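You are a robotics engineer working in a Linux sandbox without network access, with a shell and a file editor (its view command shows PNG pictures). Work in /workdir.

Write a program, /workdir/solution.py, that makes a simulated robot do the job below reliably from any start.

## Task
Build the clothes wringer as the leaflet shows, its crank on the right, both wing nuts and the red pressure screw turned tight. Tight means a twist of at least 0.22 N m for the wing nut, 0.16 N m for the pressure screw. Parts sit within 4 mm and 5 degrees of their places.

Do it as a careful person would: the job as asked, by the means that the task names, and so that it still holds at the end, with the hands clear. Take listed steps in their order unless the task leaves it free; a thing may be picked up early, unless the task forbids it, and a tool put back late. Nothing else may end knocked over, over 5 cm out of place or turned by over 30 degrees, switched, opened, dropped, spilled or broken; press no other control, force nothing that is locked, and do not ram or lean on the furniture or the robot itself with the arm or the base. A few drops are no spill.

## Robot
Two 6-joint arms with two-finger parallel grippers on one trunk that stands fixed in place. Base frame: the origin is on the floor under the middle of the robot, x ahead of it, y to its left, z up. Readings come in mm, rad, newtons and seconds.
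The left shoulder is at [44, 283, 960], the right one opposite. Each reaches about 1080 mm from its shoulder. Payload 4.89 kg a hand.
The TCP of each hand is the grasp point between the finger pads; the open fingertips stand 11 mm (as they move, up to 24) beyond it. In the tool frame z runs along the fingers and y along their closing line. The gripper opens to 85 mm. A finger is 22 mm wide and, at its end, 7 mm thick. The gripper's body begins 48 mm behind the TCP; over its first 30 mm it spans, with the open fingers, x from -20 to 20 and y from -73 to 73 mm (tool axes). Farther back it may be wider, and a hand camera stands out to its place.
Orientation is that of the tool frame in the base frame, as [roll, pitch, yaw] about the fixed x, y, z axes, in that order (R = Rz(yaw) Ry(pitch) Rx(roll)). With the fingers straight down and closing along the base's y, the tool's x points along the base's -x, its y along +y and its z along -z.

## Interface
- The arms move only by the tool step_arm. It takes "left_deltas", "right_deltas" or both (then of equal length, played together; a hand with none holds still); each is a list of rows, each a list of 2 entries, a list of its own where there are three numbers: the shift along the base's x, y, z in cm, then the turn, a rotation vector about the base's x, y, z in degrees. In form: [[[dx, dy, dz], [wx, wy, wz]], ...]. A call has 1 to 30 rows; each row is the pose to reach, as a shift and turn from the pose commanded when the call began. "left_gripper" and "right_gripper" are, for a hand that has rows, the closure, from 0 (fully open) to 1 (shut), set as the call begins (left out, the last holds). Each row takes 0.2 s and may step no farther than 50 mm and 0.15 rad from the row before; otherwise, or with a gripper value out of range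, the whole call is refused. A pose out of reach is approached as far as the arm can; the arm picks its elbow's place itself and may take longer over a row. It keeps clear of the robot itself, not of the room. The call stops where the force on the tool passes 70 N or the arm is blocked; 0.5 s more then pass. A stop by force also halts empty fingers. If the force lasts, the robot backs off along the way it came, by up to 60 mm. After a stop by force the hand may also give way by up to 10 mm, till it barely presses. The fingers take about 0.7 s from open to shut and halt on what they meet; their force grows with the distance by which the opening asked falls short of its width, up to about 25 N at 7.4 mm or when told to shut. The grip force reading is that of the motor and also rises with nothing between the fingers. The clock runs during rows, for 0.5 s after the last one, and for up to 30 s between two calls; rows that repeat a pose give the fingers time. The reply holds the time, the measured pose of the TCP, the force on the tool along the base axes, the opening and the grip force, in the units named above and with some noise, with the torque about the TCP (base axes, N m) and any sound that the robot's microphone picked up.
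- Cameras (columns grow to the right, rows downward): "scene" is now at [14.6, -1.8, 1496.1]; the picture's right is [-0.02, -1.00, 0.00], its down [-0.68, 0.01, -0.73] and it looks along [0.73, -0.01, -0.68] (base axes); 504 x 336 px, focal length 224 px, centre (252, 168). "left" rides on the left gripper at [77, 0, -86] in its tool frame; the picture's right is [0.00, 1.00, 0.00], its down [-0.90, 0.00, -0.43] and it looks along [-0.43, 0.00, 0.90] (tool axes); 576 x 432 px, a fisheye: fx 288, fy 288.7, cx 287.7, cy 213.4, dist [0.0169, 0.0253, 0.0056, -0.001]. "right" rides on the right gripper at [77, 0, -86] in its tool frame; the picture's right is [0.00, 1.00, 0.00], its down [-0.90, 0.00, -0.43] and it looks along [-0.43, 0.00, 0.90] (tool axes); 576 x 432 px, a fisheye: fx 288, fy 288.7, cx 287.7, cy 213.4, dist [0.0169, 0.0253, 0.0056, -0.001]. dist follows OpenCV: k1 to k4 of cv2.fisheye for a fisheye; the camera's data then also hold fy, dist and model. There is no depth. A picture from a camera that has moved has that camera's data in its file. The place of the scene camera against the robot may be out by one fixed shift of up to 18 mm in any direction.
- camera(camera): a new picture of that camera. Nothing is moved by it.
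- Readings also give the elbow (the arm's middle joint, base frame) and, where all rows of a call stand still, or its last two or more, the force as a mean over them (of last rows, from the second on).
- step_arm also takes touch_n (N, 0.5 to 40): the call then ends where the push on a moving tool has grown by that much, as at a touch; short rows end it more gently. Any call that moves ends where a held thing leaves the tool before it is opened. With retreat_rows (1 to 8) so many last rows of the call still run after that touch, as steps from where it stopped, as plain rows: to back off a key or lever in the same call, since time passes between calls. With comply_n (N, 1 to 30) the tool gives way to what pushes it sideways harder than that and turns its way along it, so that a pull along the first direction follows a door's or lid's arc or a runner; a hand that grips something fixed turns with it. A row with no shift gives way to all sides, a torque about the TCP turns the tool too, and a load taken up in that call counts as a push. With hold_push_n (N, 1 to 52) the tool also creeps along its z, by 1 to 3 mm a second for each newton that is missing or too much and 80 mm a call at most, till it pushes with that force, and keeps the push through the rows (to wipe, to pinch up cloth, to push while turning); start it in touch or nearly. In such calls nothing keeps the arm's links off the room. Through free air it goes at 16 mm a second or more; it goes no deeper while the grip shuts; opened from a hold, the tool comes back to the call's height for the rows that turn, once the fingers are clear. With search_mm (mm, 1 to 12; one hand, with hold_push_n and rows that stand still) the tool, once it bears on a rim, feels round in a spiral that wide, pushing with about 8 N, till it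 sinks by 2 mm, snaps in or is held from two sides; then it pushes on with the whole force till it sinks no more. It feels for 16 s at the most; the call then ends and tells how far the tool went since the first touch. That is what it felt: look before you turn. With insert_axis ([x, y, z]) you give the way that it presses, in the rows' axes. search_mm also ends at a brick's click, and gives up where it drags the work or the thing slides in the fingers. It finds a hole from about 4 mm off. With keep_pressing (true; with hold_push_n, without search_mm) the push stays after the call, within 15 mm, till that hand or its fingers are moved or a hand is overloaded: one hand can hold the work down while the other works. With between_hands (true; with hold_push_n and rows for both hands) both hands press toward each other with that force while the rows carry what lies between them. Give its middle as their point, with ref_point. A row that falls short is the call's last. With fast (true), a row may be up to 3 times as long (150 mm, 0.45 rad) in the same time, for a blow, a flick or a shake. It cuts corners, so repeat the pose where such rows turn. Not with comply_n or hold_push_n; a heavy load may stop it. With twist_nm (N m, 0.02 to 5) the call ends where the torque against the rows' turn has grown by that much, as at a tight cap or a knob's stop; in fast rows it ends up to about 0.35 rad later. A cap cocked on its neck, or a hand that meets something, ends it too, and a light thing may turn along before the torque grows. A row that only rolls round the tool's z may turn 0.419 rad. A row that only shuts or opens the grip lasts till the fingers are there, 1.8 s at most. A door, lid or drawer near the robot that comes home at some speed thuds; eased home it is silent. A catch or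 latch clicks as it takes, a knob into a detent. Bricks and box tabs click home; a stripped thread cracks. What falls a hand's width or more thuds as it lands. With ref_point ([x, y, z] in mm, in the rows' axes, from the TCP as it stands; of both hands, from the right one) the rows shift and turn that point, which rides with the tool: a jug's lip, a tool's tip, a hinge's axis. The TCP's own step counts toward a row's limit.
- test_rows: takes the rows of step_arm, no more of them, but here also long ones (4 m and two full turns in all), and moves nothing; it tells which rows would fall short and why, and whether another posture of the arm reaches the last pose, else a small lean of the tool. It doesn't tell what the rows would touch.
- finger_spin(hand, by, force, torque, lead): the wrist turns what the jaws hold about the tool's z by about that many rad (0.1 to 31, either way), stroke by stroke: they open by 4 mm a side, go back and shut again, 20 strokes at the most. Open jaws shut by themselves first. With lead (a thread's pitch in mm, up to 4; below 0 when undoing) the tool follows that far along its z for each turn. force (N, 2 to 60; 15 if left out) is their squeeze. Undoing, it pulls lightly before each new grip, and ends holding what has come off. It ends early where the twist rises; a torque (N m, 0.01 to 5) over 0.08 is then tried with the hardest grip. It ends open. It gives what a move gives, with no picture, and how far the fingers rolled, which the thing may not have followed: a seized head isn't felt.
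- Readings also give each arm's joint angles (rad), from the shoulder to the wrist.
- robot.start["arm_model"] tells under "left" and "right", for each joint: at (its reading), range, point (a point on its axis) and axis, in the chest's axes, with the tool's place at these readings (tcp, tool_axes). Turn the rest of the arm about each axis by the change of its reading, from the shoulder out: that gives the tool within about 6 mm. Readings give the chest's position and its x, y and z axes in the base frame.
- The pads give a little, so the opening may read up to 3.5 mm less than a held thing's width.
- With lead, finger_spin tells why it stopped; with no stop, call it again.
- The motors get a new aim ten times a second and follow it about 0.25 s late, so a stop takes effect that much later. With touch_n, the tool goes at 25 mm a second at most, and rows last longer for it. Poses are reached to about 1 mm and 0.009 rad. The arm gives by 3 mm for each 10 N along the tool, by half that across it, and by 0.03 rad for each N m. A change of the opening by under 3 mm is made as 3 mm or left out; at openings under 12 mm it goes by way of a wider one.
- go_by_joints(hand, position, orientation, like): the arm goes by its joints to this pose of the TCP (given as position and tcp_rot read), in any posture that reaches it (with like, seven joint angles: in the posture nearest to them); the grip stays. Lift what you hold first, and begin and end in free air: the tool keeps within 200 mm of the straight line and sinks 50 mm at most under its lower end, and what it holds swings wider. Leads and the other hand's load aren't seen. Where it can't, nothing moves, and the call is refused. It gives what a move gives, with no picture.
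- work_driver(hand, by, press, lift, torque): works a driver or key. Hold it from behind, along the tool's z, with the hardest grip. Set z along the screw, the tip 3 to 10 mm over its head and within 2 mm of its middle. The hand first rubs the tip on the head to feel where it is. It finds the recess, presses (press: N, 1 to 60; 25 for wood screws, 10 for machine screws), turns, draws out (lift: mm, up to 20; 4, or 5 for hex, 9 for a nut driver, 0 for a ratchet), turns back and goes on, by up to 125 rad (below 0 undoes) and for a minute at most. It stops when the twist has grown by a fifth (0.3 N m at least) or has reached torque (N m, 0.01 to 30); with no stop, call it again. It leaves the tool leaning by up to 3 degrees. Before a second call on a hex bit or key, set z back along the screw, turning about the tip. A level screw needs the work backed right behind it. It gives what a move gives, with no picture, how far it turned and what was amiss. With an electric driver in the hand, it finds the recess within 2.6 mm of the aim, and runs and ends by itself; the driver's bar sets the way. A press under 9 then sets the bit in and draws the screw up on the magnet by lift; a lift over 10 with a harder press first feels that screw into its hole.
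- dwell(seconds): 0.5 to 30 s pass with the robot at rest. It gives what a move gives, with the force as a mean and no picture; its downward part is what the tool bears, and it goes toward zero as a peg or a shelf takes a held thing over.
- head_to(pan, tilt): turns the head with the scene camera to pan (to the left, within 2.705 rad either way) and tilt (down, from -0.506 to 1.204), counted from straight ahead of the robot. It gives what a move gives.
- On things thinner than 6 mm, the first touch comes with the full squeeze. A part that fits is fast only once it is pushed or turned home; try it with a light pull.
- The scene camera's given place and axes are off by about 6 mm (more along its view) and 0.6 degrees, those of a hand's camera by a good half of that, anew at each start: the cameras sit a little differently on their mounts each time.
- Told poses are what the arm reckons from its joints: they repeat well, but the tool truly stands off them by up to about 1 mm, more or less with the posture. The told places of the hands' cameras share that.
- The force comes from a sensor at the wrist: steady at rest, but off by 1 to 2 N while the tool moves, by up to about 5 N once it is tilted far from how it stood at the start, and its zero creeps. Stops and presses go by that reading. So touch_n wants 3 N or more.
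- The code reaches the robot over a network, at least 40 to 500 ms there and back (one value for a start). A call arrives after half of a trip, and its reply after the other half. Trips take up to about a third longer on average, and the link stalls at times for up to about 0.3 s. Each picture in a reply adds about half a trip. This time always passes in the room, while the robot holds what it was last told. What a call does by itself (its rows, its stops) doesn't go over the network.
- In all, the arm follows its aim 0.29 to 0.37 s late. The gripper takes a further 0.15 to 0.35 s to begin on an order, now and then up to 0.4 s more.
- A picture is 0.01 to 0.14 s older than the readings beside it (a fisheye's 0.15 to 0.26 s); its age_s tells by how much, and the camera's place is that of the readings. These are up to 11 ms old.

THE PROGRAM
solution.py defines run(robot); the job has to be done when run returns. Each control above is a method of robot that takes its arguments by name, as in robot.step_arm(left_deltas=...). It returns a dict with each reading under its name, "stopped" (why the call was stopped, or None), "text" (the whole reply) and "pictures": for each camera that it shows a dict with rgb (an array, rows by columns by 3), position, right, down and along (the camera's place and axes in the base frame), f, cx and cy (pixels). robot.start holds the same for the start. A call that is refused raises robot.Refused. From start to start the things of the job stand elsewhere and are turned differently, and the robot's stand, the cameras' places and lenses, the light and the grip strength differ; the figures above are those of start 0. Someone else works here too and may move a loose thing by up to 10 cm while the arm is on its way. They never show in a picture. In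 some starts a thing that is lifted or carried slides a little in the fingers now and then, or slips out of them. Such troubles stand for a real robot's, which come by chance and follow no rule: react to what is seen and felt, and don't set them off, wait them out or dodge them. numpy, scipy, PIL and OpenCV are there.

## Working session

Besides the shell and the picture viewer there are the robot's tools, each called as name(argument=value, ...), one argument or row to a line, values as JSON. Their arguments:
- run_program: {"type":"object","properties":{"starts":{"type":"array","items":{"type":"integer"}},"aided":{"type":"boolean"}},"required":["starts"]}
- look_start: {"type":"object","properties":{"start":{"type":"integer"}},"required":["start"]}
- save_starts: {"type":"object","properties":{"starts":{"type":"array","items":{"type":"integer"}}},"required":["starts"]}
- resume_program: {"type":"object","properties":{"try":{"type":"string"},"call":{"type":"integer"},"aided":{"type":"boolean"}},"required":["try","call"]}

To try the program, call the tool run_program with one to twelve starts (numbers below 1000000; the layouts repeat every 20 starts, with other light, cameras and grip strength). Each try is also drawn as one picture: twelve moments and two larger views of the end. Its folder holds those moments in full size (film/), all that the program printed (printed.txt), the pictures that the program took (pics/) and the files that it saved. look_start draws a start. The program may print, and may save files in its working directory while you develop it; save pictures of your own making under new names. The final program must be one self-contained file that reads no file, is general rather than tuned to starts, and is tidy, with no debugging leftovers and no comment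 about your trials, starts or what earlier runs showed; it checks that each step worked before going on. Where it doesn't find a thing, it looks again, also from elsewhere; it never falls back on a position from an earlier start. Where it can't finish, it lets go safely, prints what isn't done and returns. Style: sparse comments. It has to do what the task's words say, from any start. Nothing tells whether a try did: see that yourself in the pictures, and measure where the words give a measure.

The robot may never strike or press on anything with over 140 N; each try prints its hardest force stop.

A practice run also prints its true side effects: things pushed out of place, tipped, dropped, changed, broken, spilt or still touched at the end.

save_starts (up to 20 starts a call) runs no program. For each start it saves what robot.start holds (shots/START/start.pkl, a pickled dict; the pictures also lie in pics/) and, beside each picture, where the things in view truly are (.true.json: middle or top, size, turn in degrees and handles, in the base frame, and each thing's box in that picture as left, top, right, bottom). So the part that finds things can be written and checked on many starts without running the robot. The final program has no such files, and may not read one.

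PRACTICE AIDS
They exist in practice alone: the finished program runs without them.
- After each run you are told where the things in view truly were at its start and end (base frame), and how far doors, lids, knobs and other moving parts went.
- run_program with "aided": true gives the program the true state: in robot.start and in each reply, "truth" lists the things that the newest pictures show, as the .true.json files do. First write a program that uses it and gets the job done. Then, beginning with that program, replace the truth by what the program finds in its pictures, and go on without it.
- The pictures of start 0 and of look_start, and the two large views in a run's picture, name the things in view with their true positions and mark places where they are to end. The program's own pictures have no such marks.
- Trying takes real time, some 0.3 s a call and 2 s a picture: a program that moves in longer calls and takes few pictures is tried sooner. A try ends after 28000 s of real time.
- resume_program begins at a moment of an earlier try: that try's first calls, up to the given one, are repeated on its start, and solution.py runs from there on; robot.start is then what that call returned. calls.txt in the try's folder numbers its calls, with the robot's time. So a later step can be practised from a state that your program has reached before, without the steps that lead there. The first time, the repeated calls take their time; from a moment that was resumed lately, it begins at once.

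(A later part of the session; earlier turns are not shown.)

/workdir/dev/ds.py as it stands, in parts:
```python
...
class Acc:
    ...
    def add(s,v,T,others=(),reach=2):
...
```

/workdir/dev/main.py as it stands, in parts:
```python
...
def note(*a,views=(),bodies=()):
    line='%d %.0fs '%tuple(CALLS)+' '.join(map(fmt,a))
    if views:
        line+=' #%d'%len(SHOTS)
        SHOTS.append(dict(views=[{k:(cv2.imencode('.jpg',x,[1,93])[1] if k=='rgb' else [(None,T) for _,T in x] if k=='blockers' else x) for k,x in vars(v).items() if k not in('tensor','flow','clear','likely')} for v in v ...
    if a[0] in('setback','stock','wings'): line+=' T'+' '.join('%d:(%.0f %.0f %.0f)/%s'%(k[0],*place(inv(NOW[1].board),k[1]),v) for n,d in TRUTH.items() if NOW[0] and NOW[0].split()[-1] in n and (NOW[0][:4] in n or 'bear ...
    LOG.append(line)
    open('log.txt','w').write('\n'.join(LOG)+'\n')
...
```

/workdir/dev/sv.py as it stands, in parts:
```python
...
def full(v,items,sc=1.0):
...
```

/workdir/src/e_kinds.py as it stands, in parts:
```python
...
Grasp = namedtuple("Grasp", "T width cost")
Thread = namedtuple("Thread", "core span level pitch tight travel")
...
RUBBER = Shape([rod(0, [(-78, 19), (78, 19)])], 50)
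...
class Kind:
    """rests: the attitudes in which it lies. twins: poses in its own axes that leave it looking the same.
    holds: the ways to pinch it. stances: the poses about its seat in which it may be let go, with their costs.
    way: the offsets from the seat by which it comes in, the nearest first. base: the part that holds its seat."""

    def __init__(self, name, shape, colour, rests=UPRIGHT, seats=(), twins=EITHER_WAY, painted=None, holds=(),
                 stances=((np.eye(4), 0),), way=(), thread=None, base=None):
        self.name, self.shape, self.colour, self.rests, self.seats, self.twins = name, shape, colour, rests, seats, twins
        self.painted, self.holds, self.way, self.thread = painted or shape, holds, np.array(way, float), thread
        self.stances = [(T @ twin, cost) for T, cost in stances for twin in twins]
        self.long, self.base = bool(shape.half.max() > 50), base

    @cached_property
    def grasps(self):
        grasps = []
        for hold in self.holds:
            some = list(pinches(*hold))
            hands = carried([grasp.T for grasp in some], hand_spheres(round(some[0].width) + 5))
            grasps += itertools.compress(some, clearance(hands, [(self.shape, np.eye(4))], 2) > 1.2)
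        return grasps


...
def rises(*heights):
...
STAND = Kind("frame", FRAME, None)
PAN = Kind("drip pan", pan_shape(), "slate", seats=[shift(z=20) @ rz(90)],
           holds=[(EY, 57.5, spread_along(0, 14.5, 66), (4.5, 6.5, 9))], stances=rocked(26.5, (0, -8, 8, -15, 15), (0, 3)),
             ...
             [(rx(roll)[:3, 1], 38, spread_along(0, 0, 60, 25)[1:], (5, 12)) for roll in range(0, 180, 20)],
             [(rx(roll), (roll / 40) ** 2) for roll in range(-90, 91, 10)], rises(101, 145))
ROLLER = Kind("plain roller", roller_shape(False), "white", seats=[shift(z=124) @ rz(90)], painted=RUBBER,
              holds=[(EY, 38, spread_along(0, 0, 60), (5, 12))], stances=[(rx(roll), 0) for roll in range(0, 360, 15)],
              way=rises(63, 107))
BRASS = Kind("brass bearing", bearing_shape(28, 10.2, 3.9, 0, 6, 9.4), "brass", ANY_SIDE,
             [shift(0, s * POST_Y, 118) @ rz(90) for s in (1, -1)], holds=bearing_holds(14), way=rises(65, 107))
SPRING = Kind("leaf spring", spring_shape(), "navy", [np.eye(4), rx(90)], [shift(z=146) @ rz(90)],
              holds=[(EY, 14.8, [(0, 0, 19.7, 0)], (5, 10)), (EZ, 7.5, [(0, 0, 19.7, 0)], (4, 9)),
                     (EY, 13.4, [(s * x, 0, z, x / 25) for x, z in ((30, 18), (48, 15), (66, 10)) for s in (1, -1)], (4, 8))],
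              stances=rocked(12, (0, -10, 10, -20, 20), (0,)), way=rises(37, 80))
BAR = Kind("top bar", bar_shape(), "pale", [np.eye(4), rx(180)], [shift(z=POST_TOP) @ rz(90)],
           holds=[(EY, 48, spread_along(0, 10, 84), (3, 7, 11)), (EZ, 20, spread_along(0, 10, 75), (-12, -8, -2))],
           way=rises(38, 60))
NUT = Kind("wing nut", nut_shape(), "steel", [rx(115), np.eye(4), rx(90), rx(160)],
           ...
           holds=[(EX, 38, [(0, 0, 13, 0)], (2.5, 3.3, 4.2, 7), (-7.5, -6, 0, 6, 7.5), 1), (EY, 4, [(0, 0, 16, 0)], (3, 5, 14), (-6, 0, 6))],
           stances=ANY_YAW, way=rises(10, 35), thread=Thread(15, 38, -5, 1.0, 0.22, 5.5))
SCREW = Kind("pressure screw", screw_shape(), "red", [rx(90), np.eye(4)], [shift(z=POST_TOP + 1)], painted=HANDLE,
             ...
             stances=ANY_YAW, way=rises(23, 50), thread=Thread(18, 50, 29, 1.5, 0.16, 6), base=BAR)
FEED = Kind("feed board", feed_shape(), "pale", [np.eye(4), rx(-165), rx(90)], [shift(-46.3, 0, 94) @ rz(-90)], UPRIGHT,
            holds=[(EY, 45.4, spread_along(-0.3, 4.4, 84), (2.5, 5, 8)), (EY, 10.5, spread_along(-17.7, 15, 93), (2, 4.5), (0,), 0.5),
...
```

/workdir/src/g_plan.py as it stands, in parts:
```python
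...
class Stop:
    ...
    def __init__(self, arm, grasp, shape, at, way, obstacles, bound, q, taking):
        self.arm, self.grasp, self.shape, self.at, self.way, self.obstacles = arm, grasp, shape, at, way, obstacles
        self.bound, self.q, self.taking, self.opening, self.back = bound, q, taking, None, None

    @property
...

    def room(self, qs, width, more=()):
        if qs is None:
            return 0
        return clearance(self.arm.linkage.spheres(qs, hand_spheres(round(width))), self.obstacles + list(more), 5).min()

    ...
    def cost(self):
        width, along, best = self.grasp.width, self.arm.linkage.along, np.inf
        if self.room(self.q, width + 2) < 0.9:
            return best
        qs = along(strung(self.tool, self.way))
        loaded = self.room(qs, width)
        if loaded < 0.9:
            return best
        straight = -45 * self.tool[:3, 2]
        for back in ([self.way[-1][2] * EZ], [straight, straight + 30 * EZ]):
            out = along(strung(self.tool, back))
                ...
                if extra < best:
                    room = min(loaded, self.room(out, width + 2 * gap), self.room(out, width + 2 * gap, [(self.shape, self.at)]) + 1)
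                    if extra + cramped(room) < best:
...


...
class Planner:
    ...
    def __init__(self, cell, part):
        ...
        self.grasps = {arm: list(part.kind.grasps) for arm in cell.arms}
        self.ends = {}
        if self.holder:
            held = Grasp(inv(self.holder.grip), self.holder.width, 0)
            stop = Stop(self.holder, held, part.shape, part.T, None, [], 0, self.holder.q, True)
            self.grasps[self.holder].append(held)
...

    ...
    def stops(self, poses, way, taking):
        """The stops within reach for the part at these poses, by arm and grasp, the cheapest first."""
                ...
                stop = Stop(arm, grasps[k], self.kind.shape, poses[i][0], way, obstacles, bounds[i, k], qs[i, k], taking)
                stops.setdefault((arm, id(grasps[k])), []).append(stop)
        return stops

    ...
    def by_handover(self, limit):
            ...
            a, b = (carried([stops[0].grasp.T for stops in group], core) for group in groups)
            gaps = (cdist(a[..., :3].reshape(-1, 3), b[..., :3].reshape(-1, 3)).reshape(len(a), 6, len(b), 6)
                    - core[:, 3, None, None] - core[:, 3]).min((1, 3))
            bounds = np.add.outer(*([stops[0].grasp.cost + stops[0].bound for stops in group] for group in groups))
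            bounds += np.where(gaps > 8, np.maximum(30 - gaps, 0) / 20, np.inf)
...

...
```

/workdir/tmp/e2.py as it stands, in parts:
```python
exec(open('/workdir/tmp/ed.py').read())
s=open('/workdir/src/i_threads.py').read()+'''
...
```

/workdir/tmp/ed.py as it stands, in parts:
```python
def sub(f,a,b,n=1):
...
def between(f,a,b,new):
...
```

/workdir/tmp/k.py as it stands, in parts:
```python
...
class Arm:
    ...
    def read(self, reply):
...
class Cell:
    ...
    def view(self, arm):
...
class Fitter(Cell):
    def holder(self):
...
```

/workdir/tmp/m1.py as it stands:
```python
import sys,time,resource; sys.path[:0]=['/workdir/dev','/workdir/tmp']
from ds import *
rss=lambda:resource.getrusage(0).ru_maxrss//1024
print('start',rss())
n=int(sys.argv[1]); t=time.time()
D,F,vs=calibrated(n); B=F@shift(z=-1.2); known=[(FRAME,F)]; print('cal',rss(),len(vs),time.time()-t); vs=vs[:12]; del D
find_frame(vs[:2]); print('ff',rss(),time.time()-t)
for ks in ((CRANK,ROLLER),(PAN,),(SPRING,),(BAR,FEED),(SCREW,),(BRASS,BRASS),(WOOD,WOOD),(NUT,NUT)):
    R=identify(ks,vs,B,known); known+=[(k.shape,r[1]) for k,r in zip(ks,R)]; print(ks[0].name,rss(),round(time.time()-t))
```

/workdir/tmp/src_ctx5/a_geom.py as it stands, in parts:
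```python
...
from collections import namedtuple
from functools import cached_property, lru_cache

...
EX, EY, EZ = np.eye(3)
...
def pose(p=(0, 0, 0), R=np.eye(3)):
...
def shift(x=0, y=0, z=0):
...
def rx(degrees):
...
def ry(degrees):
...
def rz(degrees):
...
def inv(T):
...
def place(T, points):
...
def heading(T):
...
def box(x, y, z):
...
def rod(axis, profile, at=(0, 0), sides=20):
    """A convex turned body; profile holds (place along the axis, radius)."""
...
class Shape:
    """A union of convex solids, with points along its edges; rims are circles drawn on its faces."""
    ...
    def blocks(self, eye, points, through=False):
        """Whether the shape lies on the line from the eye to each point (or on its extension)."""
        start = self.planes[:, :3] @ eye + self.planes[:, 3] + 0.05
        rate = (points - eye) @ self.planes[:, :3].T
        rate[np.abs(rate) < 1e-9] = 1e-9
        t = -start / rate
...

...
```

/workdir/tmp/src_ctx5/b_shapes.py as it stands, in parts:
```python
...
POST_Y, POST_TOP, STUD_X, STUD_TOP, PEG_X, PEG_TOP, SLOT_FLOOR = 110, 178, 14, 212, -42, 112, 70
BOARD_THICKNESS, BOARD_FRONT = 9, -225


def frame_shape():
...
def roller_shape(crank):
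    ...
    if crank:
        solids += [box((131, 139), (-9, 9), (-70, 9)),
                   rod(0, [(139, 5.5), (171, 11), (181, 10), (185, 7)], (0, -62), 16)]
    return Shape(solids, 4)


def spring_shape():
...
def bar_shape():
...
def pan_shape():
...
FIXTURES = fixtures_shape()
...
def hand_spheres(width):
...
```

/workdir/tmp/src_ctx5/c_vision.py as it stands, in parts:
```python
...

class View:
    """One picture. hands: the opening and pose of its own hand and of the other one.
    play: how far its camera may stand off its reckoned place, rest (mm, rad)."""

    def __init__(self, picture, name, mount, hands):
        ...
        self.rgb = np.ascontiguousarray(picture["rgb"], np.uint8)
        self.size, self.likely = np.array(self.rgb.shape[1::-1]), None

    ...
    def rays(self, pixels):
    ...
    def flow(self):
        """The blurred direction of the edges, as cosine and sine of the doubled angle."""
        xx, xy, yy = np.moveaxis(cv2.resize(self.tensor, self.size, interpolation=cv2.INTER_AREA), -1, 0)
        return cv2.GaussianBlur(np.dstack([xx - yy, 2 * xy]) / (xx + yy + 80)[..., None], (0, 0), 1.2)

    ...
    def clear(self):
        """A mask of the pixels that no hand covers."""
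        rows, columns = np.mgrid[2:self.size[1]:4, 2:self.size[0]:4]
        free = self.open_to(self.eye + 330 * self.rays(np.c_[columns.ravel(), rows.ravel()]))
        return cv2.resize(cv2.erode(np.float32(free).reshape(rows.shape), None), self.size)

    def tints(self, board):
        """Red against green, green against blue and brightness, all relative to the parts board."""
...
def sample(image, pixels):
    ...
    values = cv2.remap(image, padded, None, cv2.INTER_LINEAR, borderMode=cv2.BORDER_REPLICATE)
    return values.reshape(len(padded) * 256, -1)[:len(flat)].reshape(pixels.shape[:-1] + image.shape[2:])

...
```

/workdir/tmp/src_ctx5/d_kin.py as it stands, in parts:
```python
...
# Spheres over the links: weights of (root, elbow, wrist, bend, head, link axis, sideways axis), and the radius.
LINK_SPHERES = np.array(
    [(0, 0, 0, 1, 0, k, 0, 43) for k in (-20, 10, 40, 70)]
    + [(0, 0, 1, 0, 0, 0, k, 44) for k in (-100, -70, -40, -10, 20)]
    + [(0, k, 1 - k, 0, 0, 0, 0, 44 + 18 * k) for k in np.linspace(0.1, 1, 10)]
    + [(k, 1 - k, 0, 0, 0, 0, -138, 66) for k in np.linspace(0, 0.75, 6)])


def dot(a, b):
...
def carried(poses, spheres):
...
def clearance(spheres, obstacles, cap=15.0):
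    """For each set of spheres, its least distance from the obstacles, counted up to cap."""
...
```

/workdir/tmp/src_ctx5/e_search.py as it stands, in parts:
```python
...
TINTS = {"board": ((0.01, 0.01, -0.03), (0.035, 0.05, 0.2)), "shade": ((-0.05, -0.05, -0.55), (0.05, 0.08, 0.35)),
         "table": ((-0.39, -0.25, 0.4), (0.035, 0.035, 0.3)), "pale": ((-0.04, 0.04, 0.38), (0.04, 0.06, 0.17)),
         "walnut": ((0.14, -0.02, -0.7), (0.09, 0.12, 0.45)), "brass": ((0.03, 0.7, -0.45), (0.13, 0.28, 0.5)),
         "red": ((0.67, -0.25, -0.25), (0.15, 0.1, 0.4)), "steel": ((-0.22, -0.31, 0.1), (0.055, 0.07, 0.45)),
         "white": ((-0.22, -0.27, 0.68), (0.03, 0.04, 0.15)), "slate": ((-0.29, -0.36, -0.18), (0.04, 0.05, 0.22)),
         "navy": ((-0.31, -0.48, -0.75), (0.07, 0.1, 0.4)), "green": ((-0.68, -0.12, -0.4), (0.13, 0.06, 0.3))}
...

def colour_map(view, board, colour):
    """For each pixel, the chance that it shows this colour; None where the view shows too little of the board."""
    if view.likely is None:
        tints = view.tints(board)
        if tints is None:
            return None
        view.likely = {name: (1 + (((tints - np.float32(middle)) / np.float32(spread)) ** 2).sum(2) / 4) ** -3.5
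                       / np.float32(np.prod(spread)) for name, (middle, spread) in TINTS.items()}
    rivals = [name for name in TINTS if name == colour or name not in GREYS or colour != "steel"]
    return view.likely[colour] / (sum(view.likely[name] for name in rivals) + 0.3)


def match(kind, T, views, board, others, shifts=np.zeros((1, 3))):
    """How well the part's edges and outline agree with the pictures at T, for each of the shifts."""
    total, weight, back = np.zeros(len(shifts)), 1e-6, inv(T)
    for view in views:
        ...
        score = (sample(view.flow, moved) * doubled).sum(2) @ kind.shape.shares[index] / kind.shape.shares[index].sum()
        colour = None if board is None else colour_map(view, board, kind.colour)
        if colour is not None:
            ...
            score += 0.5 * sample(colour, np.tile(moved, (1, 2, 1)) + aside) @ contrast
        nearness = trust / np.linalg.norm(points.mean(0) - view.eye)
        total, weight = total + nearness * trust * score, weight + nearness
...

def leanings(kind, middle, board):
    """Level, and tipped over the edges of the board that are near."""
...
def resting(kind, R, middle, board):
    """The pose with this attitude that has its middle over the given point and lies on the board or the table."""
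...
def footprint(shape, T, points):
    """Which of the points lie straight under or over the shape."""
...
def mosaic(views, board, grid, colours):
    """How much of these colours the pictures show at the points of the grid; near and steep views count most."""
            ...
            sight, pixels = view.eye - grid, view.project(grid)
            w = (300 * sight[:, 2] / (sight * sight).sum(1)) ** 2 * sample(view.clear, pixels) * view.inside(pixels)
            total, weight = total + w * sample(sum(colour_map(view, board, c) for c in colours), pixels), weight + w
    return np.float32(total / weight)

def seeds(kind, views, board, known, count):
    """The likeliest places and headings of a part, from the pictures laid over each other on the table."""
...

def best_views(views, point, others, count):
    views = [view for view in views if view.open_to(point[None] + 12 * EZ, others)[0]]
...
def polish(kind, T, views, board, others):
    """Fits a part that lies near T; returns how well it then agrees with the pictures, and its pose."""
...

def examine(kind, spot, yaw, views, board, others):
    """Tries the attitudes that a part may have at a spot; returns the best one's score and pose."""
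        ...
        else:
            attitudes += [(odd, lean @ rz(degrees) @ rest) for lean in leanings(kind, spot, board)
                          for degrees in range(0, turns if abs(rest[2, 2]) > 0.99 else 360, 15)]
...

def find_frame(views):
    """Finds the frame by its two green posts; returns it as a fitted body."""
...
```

```bash
cd /workdir && cp -r src tmp/src_ctx6 && cat > tmp/e1.py <<'E'
exec(open('/workdir/tmp/ed.py').read())
# ---- vision: lean caches
sub('c_vision.py','self.size, self.likely = np.array(self.rgb.shape[1::-1]), None','self.size, self.colours, self.tensor = np.array(self.rgb.shape[1::-1]), None, structure_tensor(self.rgb)')
between('c_vision.py','    @cached_property\n    def tensor','    @cached_property\n    def flow','')
sub('c_vision.py','''class View:
''','''def structure_tensor(rgb):
    """The colour structure tensor at twice the resolution, relative to the brightness."""
    enlarged = lambda plane: cv2.GaussianBlur(cv2.resize(np.float32(plane), None, fx=2, fy=2, interpolation=cv2.INTER_CUBIC), (0, 0), 1.1)
    light, sums = 0.4 * cv2.blur(enlarged(rgb.mean(2)), (9, 9)) + 50, [0, 0, 0]
    for plane in map(enlarged, cv2.split(rgb)):
        gx, gy = (cv2.Sobel(plane, -1, *k, scale=25) / light for k in ((1, 0), (0, 1)))
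        sums = [total + product for total, product in zip(sums, (gx * gx, gx * gy, gy * gy))]
    return np.dstack([np.int16(np.clip(total / 3, -3e4, 3e4)) for total in sums])


class View:
''')
sub('c_vision.py','np.moveaxis(cv2.resize(self.tensor, self.size, interpolation=cv2.INTER_AREA), -1, 0)','cv2.split(np.float32(cv2.resize(self.tensor, self.size, interpolation=cv2.INTER_AREA)))')
sub('c_vision.py','"""A mask of the pixels that no hand covers."""','"""A mask, at a quarter of the resolution, of the pixels that no hand covers."""')
sub('c_vision.py','return cv2.resize(cv2.erode(np.float32(free).reshape(rows.shape), None), self.size)','return cv2.erode(np.float32(free).reshape(rows.shape), None)')
sub('c_vision.py','''    return values.reshape(len(padded) * 256, -1)[:len(flat)].reshape(pixels.shape[:-1] + image.shape[2:])''','''    return np.float32(values).reshape(len(padded) * 256, -1)[:len(flat)].reshape(pixels.shape[:-1] + image.shape[2:])''')
sub('a_geom.py','''        """Whether the shape lies on the line from the eye to each point (or on its extension)."""
''','''        """Whether the shape lies on the line from the eye to each point (or on its extension)."""
        if len(points) > 2000:
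            return np.concatenate([self.blocks(eye, some, through) for some in np.array_split(points, len(points) // 1000)])
''')
# ---- search
between('e_search.py','GREYS =','def match(','''

def colour_map(view, board, colour):
    """For each pixel, the chance in 255 that it shows this colour; None where the view shows too little of the board."""
    if view.colours is None:
        view.colours, tints = {}, view.tints(board)
        if tints is not None:
            likely = {name: (1 + (((tints - np.float32(middle)) / np.float32(spread)) ** 2).sum(2) / 4) ** -3.5
                      / np.float32(np.prod(spread)) for name, (middle, spread) in TINTS.items()}
            total, greys = sum(likely.values()) + 0.3, likely["white"] + likely["slate"] + likely["navy"]
            view.colours = {name: np.uint8(255 * np.minimum(likely[name] / (total - greys * (name == "steel")), 1)) for name in TINTS}
    return view.colours.get(colour)


''')
between('e_search.py','        colour = None if board is None','        nearness =','''        if board is not None and colour_map(view, board, kind.colour) is not None:
            aside = np.vstack([-2.5 * normals, 2.5 * normals])
            ends, eye = place(back, view.eye + view.rays(np.tile(pixels, (2, 1)) + aside)), place(back, view.eye)
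            outer = ~kind.shape.blocks(eye, ends, True)
            for painted, colour in [(kind.painted, kind.colour), *kind.trim]:
                inner = painted.blocks(eye, ends, True)
                contrast = inner / (inner.sum() + 2) - outer / (outer.sum() + 2)
                score += sample(colour_map(view, board, colour), np.tile(moved, (1, 2, 1)) + aside) @ contrast / 510
''')
sub('e_search.py','sample(view.clear, pixels)','sample(view.clear, pixels / 4 - 0.4)')
sub('e_search.py','''            total, weight = total + w * sample(sum(colour_map(view, board, c) for c in colours), pixels), weight + w''','''            total, weight = total + w * sum(sample(colour_map(view, board, c), pixels) for c in colours) / 255, weight + w''')
between('e_search.py','def seeds(','def best_views','''def headings(kind, rest, step):
    return range(0, 180 if len(kind.twins) > 1 and abs(rest[2, 2]) > 0.99 else 360, step)


def seeds(kind, views, board, known, empty):
    """Yields the likeliest places and headings of a part, from the pictures laid over each other on the table."""
    step = 3
    xs, ys = np.arange(-320, 200, step), np.arange(-620, 620, step)
    grid = place(board, box(xs, ys, [0]))
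    taken = np.any([footprint(shape, T, grid) for shape, T in known], 0).reshape(len(xs), -1)
    taken = cv2.dilate(np.float32(taken), np.ones((3, 3)))
    ground = mosaic(views, board, grid, ["board", "shade", "table", "pale"]).reshape(taken.shape)
    ground = np.maximum(ground, 0.8 * taken)
    reach = int(np.linalg.norm(kind.shape.half) / step) + 6
    cells = np.arange(-reach, reach + 1) * step
    mean = lambda image, kernel: cv2.filter2D(image, -1, kernel / kernel.sum(), borderType=cv2.BORDER_REPLICATE)
    best, labels = np.full(taken.shape, -1.0), np.zeros(taken.shape + (2,))
    for rest, credit in zip(kind.rests, (1, 0.8 if kind.long else 1)):
        lying = rest @ shift(*-kind.painted.middle)
        height = -place(lying, kind.shape.corners)[:, 2].min()
        evidence = mosaic(views, board, grid + height * EZ, [kind.colour]).reshape(taken.shape) * (1 - taken)
        outline = np.float32(footprint(kind.painted, lying, box(cells, cells, [0]))).reshape(len(cells), -1)
        for degrees in headings(kind, rest if kind is SPRING else np.eye(4), 3 if kind.long else 30):
            inner = cv2.warpAffine(outline, cv2.getRotationMatrix2D((reach, reach), degrees, 1), outline.shape)
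            outer = cv2.dilate(inner, np.ones((9, 9))) - cv2.dilate(inner, np.ones((3, 3)))
            stands_out = mean(evidence, inner) - 0.8 * mean(evidence, outer)
            scores = credit * stands_out * np.abs(mean(ground, outer)) ** (0.5 if kind.long else 2)
            labels[scores > best], best = (height, heading(board) + degrees), np.maximum(scores, best)
    while True:
        i, j = np.unravel_index(best.argmax(), best.shape)
        height, yaw = labels[i, j]
        spot = place(board, (xs[i], ys[j], height))
        if all(np.linalg.norm((spot - other)[:2]) > kind.painted.half[0] / 2 + 8 for other in empty):
            yield best[i, j], spot, yaw
        claim = (4 * kind.painted.half[0] / step, 20) if kind.long else (16, 16)
        cv2.ellipse(best, ((int(j), int(i)), claim, float(heading(board) - yaw + 90)), -1, -1)


''')
between('e_search.py','def examine(','def find_frame','''def usual_attitudes(kind, spot, yaw, board):
    """Pairs of a penalty and an attitude in which the part can lie on level ground, and the shifts to try with them."""
    attitudes, across = [], np.linspace(-7.5, 7.5, 7)
    for k, rest in enumerate(kind.rests):
        if kind.long:
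            attitudes += [(0.06 * (k > 0) + abs(roll) / 400, rz(yaw + half) @ rx(roll) @ rest) for half in headings(kind, rest, 180)
                          for roll in ((0,) if kind.painted is RUBBER else (0, -16, 16))]
        else:
            attitudes += [(0.06 * (k > 0), lean @ rz(degrees) @ rest) for lean in leanings(kind, spot, board)
                          for degrees in headings(kind, rest, 15)]
    return attitudes, box(across, across, (-2, 3, 8) if kind.long else (-6, -2, 2))


def odd_attitudes(kind, spot, yaw, board):
    """The same for a part that has fallen, and may be propped up on something."""
    if kind.long:
        across = np.linspace(-14, 14, 9)
        return ([(0, rz(yaw + half) @ ry(pitch) @ rx(roll)) for half in headings(kind, np.eye(4), 180) for pitch in (-12, -6, 0, 6, 12)
                 for roll in range(0, 360, 360 if kind is ROLLER else 22)], box(across, across, (0, 8, 18, 30)))
    across = np.linspace(-7.5, 7.5, 7)
    return [(0, pose(R=R)) for R in Rotation.random(700, 0).as_matrix()], box(across, across, (-2, 3, 9))


def examine(kind, spot, yaw, views, board, others, thorough=False):
    """Tries the attitudes that a part may have at a spot; returns the best one's score and pose."""
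    views, tried = best_views(views, spot, others, 5 if kind.long else 3), []
    attitudes, shifts = (odd_attitudes if thorough else usual_attitudes)(kind, spot, yaw, board)
    for odd, R in attitudes:
        T = resting(kind, R, spot, board)
        scores = match(kind, T, views, board, others, shifts)
        tried.append((scores.max() - odd, odd, shift(*shifts[scores.argmax()]) @ T))
    tried.sort(key=lambda t: -t[0])
    fitted = [(odd, *polish(kind, T, views, board, others)) for _, odd, T in tried[:(3 if kind.long else 8) * (1 + thorough)]]
    return max(fitted, key=lambda f: f[1] - 2 * f[0])[1:]


def better(first, second, margin=0.06):
    return second if second[0] > first[0] + margin else first


def identify(kinds, views, board, known, wanted=None, empty=()):
    """Finds parts of one colour anywhere on the table, the wanted kind also in odd attitudes and away from
    the empty places; returns a score and a pose for each."""
    count = len(kinds) + (4 if not kinds[0].long else 1 + (wanted in kinds))
    spots = list(itertools.islice(seeds(kinds[0], views, board, known, empty if wanted in kinds else ()), count))
    spots = [s for k, s in enumerate(spots) if k < len(kinds) or s[0] > 0.5 * spots[len(kinds) - 1][0]]
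    others = known + [(FIXTURES, board)]
    found = {kind: [examine(kind, spot, yaw, views, board, others) for _, spot, yaw in spots] for kind in set(kinds)}
    if wanted in kinds and max(score for score, _ in found[wanted]) < 0.9:
        found[wanted] = [better(usual, examine(wanted, spot, yaw, views, board, others, True))
                         for usual, (_, spot, yaw) in zip(found[wanted], spots)]

    def merit(order):
        middles = [place(found[kind][k][1], kind.painted.middle) for kind, k in zip(kinds, order)]
        twice = len(middles) > 1 and np.linalg.norm(middles[0] - middles[1]) < 15
        return sum(found[kind][k][0] + spots[k][0] for kind, k in zip(kinds, order)) - twice

    return [found[kind][k] for kind, k in zip(kinds, max(itertools.permutations(range(len(spots)), len(kinds)), key=merit))]


''')
sub('e_search.py','for rest, credit in zip(kind.rests, (1, 0.8 if kind.long else 1)):','for rest, credit in zip(kind.rests[:1 if kind.painted is RUBBER else 2], (1, 0.8 if kind.long else 1)):')
sub('e_search.py','''for degrees in headings(kind, rest if kind is SPRING else np.eye(4), 3 if kind.long else 30):''','''for degrees in headings(kind, rest, 3) if kind is SPRING else range(0, 180, 3 if kind.long else 30):''')
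sub('e_search.py','def leanings(kind, middle, board):','def leanings(middle, board):')
sub('e_search.py','leanings(kind, spot, board)','leanings(spot, board)')
# ---- kinds
sub('e_kinds.py','''    way: the offsets from the seat by which it comes in, the nearest first. base: the part that holds its seat."""''','''    way: the offsets from the seat by which it comes in, the nearest first. base: the part that holds its seat.
    painted: the piece that has the colour. trim: other pieces, with their colours."""''')
sub('e_kinds.py','way=(), thread=None, base=None):','way=(), thread=None, base=None, trim=()):')
sub('e_kinds.py','''        self.long, self.base = bool(shape.half.max() > 50), base
''','''        self.long, self.base, self.trim = bool(shape.half.max() > 50), base, trim
        self.axle = EX * (painted is RUBBER) + EZ * bool(thread)
''')
sub('e_kinds.py','rises(101, 145))','rises(101, 160),\n             trim=[(Shape([CRANK_ARM], 50), "red")])')
sub('b_shapes.py','''[box((131, 139), (-9, 9), (-70, 9)),
                   rod(''','[CRANK_ARM, rod(')
sub('b_shapes.py','BOARD_THICKNESS, BOARD_FRONT = 9, -225\n','BOARD_THICKNESS, BOARD_FRONT = 9, -225\nCRANK_ARM = box((131, 139), (-9, 9), (-70, 9))\n')
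sub('e_kinds.py','way=rises(63, 107))','way=rises(63, 122))')
sub('e_kinds.py','way=rises(37, 80))','way=rises(37, 98))')
sub('e_kinds.py','way=rises(38, 60))','way=rises(38, 72))')
sub('e_kinds.py','spring_shape(), "navy", [np.eye(4), rx(90)]','spring_shape(), "navy", [np.eye(4), rx(90), rx(180)]')
sub('e_kinds.py','bar_shape(), "pale", [np.eye(4), rx(180)]','bar_shape(), "pale", [np.eye(4), rx(90), rx(180)]')
sub('e_kinds.py','[np.eye(4), rx(-165), rx(90)]','[np.eye(4), rx(90), rx(-165)]')
sub('e_kinds.py','pan_shape(), "slate", seats=[shift(z=20) @ rz(90)]','pan_shape(), "slate", [np.eye(4), rx(180)], [shift(z=20) @ rz(90)]')
sub('e_kinds.py','Thread(15, 38, -5,','Thread(15, 38, -4,')
# ---- links
between('d_kin.py','LINK_SPHERES = np.array(','\n\ndef dot','''LINK_SPHERES = np.array(
    [(0, 0, 0, 1, 0, k, 0, 48) for k in (-20, 10, 40, 70)]
    + [(0, 0, 1, 0, 0, 0, k, 50) for k in (-100, -70, -40, -10, 20)]
    + [(0, -0.05, 1.05, 0, 0, 0, k, 52) for k in (-30, 0)]
    + [(0, k, 1 - k, 0, 0, 0, 0, 50 + 16 * k) for k in np.linspace(0.1, 1, 10)]
    + [(k, 1 - k, 0, 0, 0, 0, -138, 68) for k in np.linspace(0, 0.75, 6)])
''')
# ---- planner
sub('g_plan.py','''    def room(self, qs, width, more=()):
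        if qs is None:
            return 0
''','''    def room(self, qs, width, more=()):
        if qs is None:
            return -np.inf
''')
sub('g_plan.py','self.opening, self.back = bound, q, taking, None, None','self.opening, self.back = bound, q, taking, None, None\n        self.own = [(shape, at)]')
sub('g_plan.py','self.room(out, width + 2 * gap, [(self.shape, self.at)]) + 1)','self.room(out, width + 2 * gap, self.own) + 1)')
sub('g_plan.py','''        self.ends = {}
        if self.holder:
            held = Grasp(inv(self.holder.grip), self.holder.width, 0)
''','''        self.ends, self.wedged = {}, None
        if self.holder:
            held = Grasp(inv(self.holder.grip), self.holder.width, 0)
            if clearance(carried(held.T, hand_spheres(round(held.width) + 10)), [(part.shape, np.eye(4))])[0] < 0:
                self.wedged = held
''')
sub('g_plan.py','''                stops.setdefault(''','''                if grasps[k] is self.wedged:
                    stop.own, stop.bound = [], stop.bound + 3
                stops.setdefault(''')
between('g_plan.py','            gaps = (cdist(a[','            bounds = np.add.outer','''            gaps = reduce(np.minimum, (cdist(a[:, i, :3], b[:, j, :3]) - core[i, 3] - core[j, 3] for i, j in np.ndindex(6, 6)))
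''')
sub('a_geom.py','from functools import cached_property, lru_cache','from functools import cached_property, lru_cache, reduce')
E
python3 tmp/e1.py && sed -i "s/not in('tensor','flow','clear','likely')/not in('tensor','flow','clear','colours')/" dev/main.py && cat dev/sv.py | head -30 && ./mk.sh && export OMP_NUM_THREADS=1 OPENBLAS_NUM_THREADS=1 && python3 tmp/m1.py 1; cat tmp/s3.py | head -20; ls tmp/gt*.pkl
```

```text
# sv.py run shot[:c] ...  overlay of logged fits (":c" crops round the part)
import sys; sys.path[:0]=['/workdir/dev']
from ds import *; import dv,tool
KN={k.name:k for k in LEAFLET+[STAND]}
def shots(run):
    S=pickle.load(open(f'/workdir/runs/{run}/shots.pkl','rb'))
    for s in S:
        vs=[]
        for d in s['views']:
            v=View.__new__(View); vars(v).update(d); v.rgb=cv2.imdecode(d['rgb'],1); v.likely=None
            v.blockers=[(hand_shape(round(v.width) if k==0 else 85),T) for k,(_,T) in enumerate(d['blockers'])]; vs.append(v)
        s['views']=vs; s['bodies']=[(KN[n].shape,T) for n,T in s['bodies']]
    return S
def full(v,items,sc=1.0):
    im=tool.gam(cv2.resize(v.rgb[...,::-1],None,fx=sc,fy=sc,interpolation=cv2.INTER_CUBIC))
    for sh,T in items:
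        for p in v.edges_of(sh,T,[o for o in items if o[1] is not T])[2]: cv2.circle(im,tuple(np.round(((p+.5)*sc-.5)*16).astype(int)),10,(255,0,255),-1,cv2.LINE_AA,4)
    return im
if __name__=='__main__':
    S=shots(sys.argv[1]); ims=[]
    for a in sys.argv[2:]:
        k,*o=a.split(':'); s=S[int(k)]
        for v in s['views']: ims.append(dv.overlay(v,s['bodies'],300,pad=30,dots='n' not in o[0]) if o else full(v,s['bodies'],0.9))
    cv2.imwrite('/workdir/tmp/a.png',tool.grid(ims,3 if max(i.shape[1] for i in ims)>400 else 5))
start 90
cal 301 26 1.1872143745422363
ff 301 2.330385446548462
crank roller 301 7
drip pan 301 10
leaf spring 301 13
top bar 301 20
pressure screw 301 24
brass bearing 301 29
wooden bearing 301 32
wing nut 301 36
import sys,time; sys.path[:0]=['/workdir/dev']
from ds import *; import tool,dv
KN={k.name:k for k in LEAFLET}
def err(k,T,G):
    E=[]
    for g in G:
        if g[0]==k.name:
            for tw in k.twins:
                a=apart(T@tw,g[1])[1] if k is not ROLLER else min(slope(T[:3,0],g[1][:3,0]),slope(-T[:3,0],g[1][:3,0]))
                E.append((np.linalg.norm(place(T,k.shape.middle)-place(g[1],k.shape.middle)),a))
    return min(E,key=lambda e:e[0]+e[1]/10)
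if __name__=='__main__':
  for n in map(int,sys.argv[1:]):
    D,F,vs=calibrated(n); G=pickle.load(open(f'tmp/gt{n}.pkl','rb')); B=F@shift(z=-1.2); known=[(FRAME,F),(FIXTURES,B)]; t0=time.time(); line=[]
    for k in (CRANK,ROLLER,PAN,SPRING,BAR,FEED,SCREW,BRASS,WOOD,NUT):
        S=seeds(k,vs[:12],B,known,len(k.seats)+1+(k in(CRANK,BAR)))
        line.append(k.name[:5]+' '+' '.join('%.2f/%.0f'%(s,min(np.linalg.norm((p-place(g[1],KN[g[0]].painted.middle))[:2]) for g in G if g[0]==k.name)) for s,p,y in S))
        known+=[(k.shape,g[1]) for g in G if g[0]==k.name]
    print(n,round(time.time()-t0),' | '.join(line),flush=True)
tmp/gt0.pkl
tmp/gt1.pkl
tmp/gt10.pkl
tmp/gt11.pkl
tmp/gt12.pkl
tmp/gt13.pkl
tmp/gt14.pkl
tmp/gt15.pkl
tmp/gt16.pkl
tmp/gt17.pkl
tmp/gt18.pkl
tmp/gt19.pkl
tmp/gt2.pkl
tmp/gt3.pkl
tmp/gt4.pkl
tmp/gt5.pkl
tmp/gt6.pkl
tmp/gt7.pkl
tmp/gt8.pkl
tmp/gt9.pkl
```

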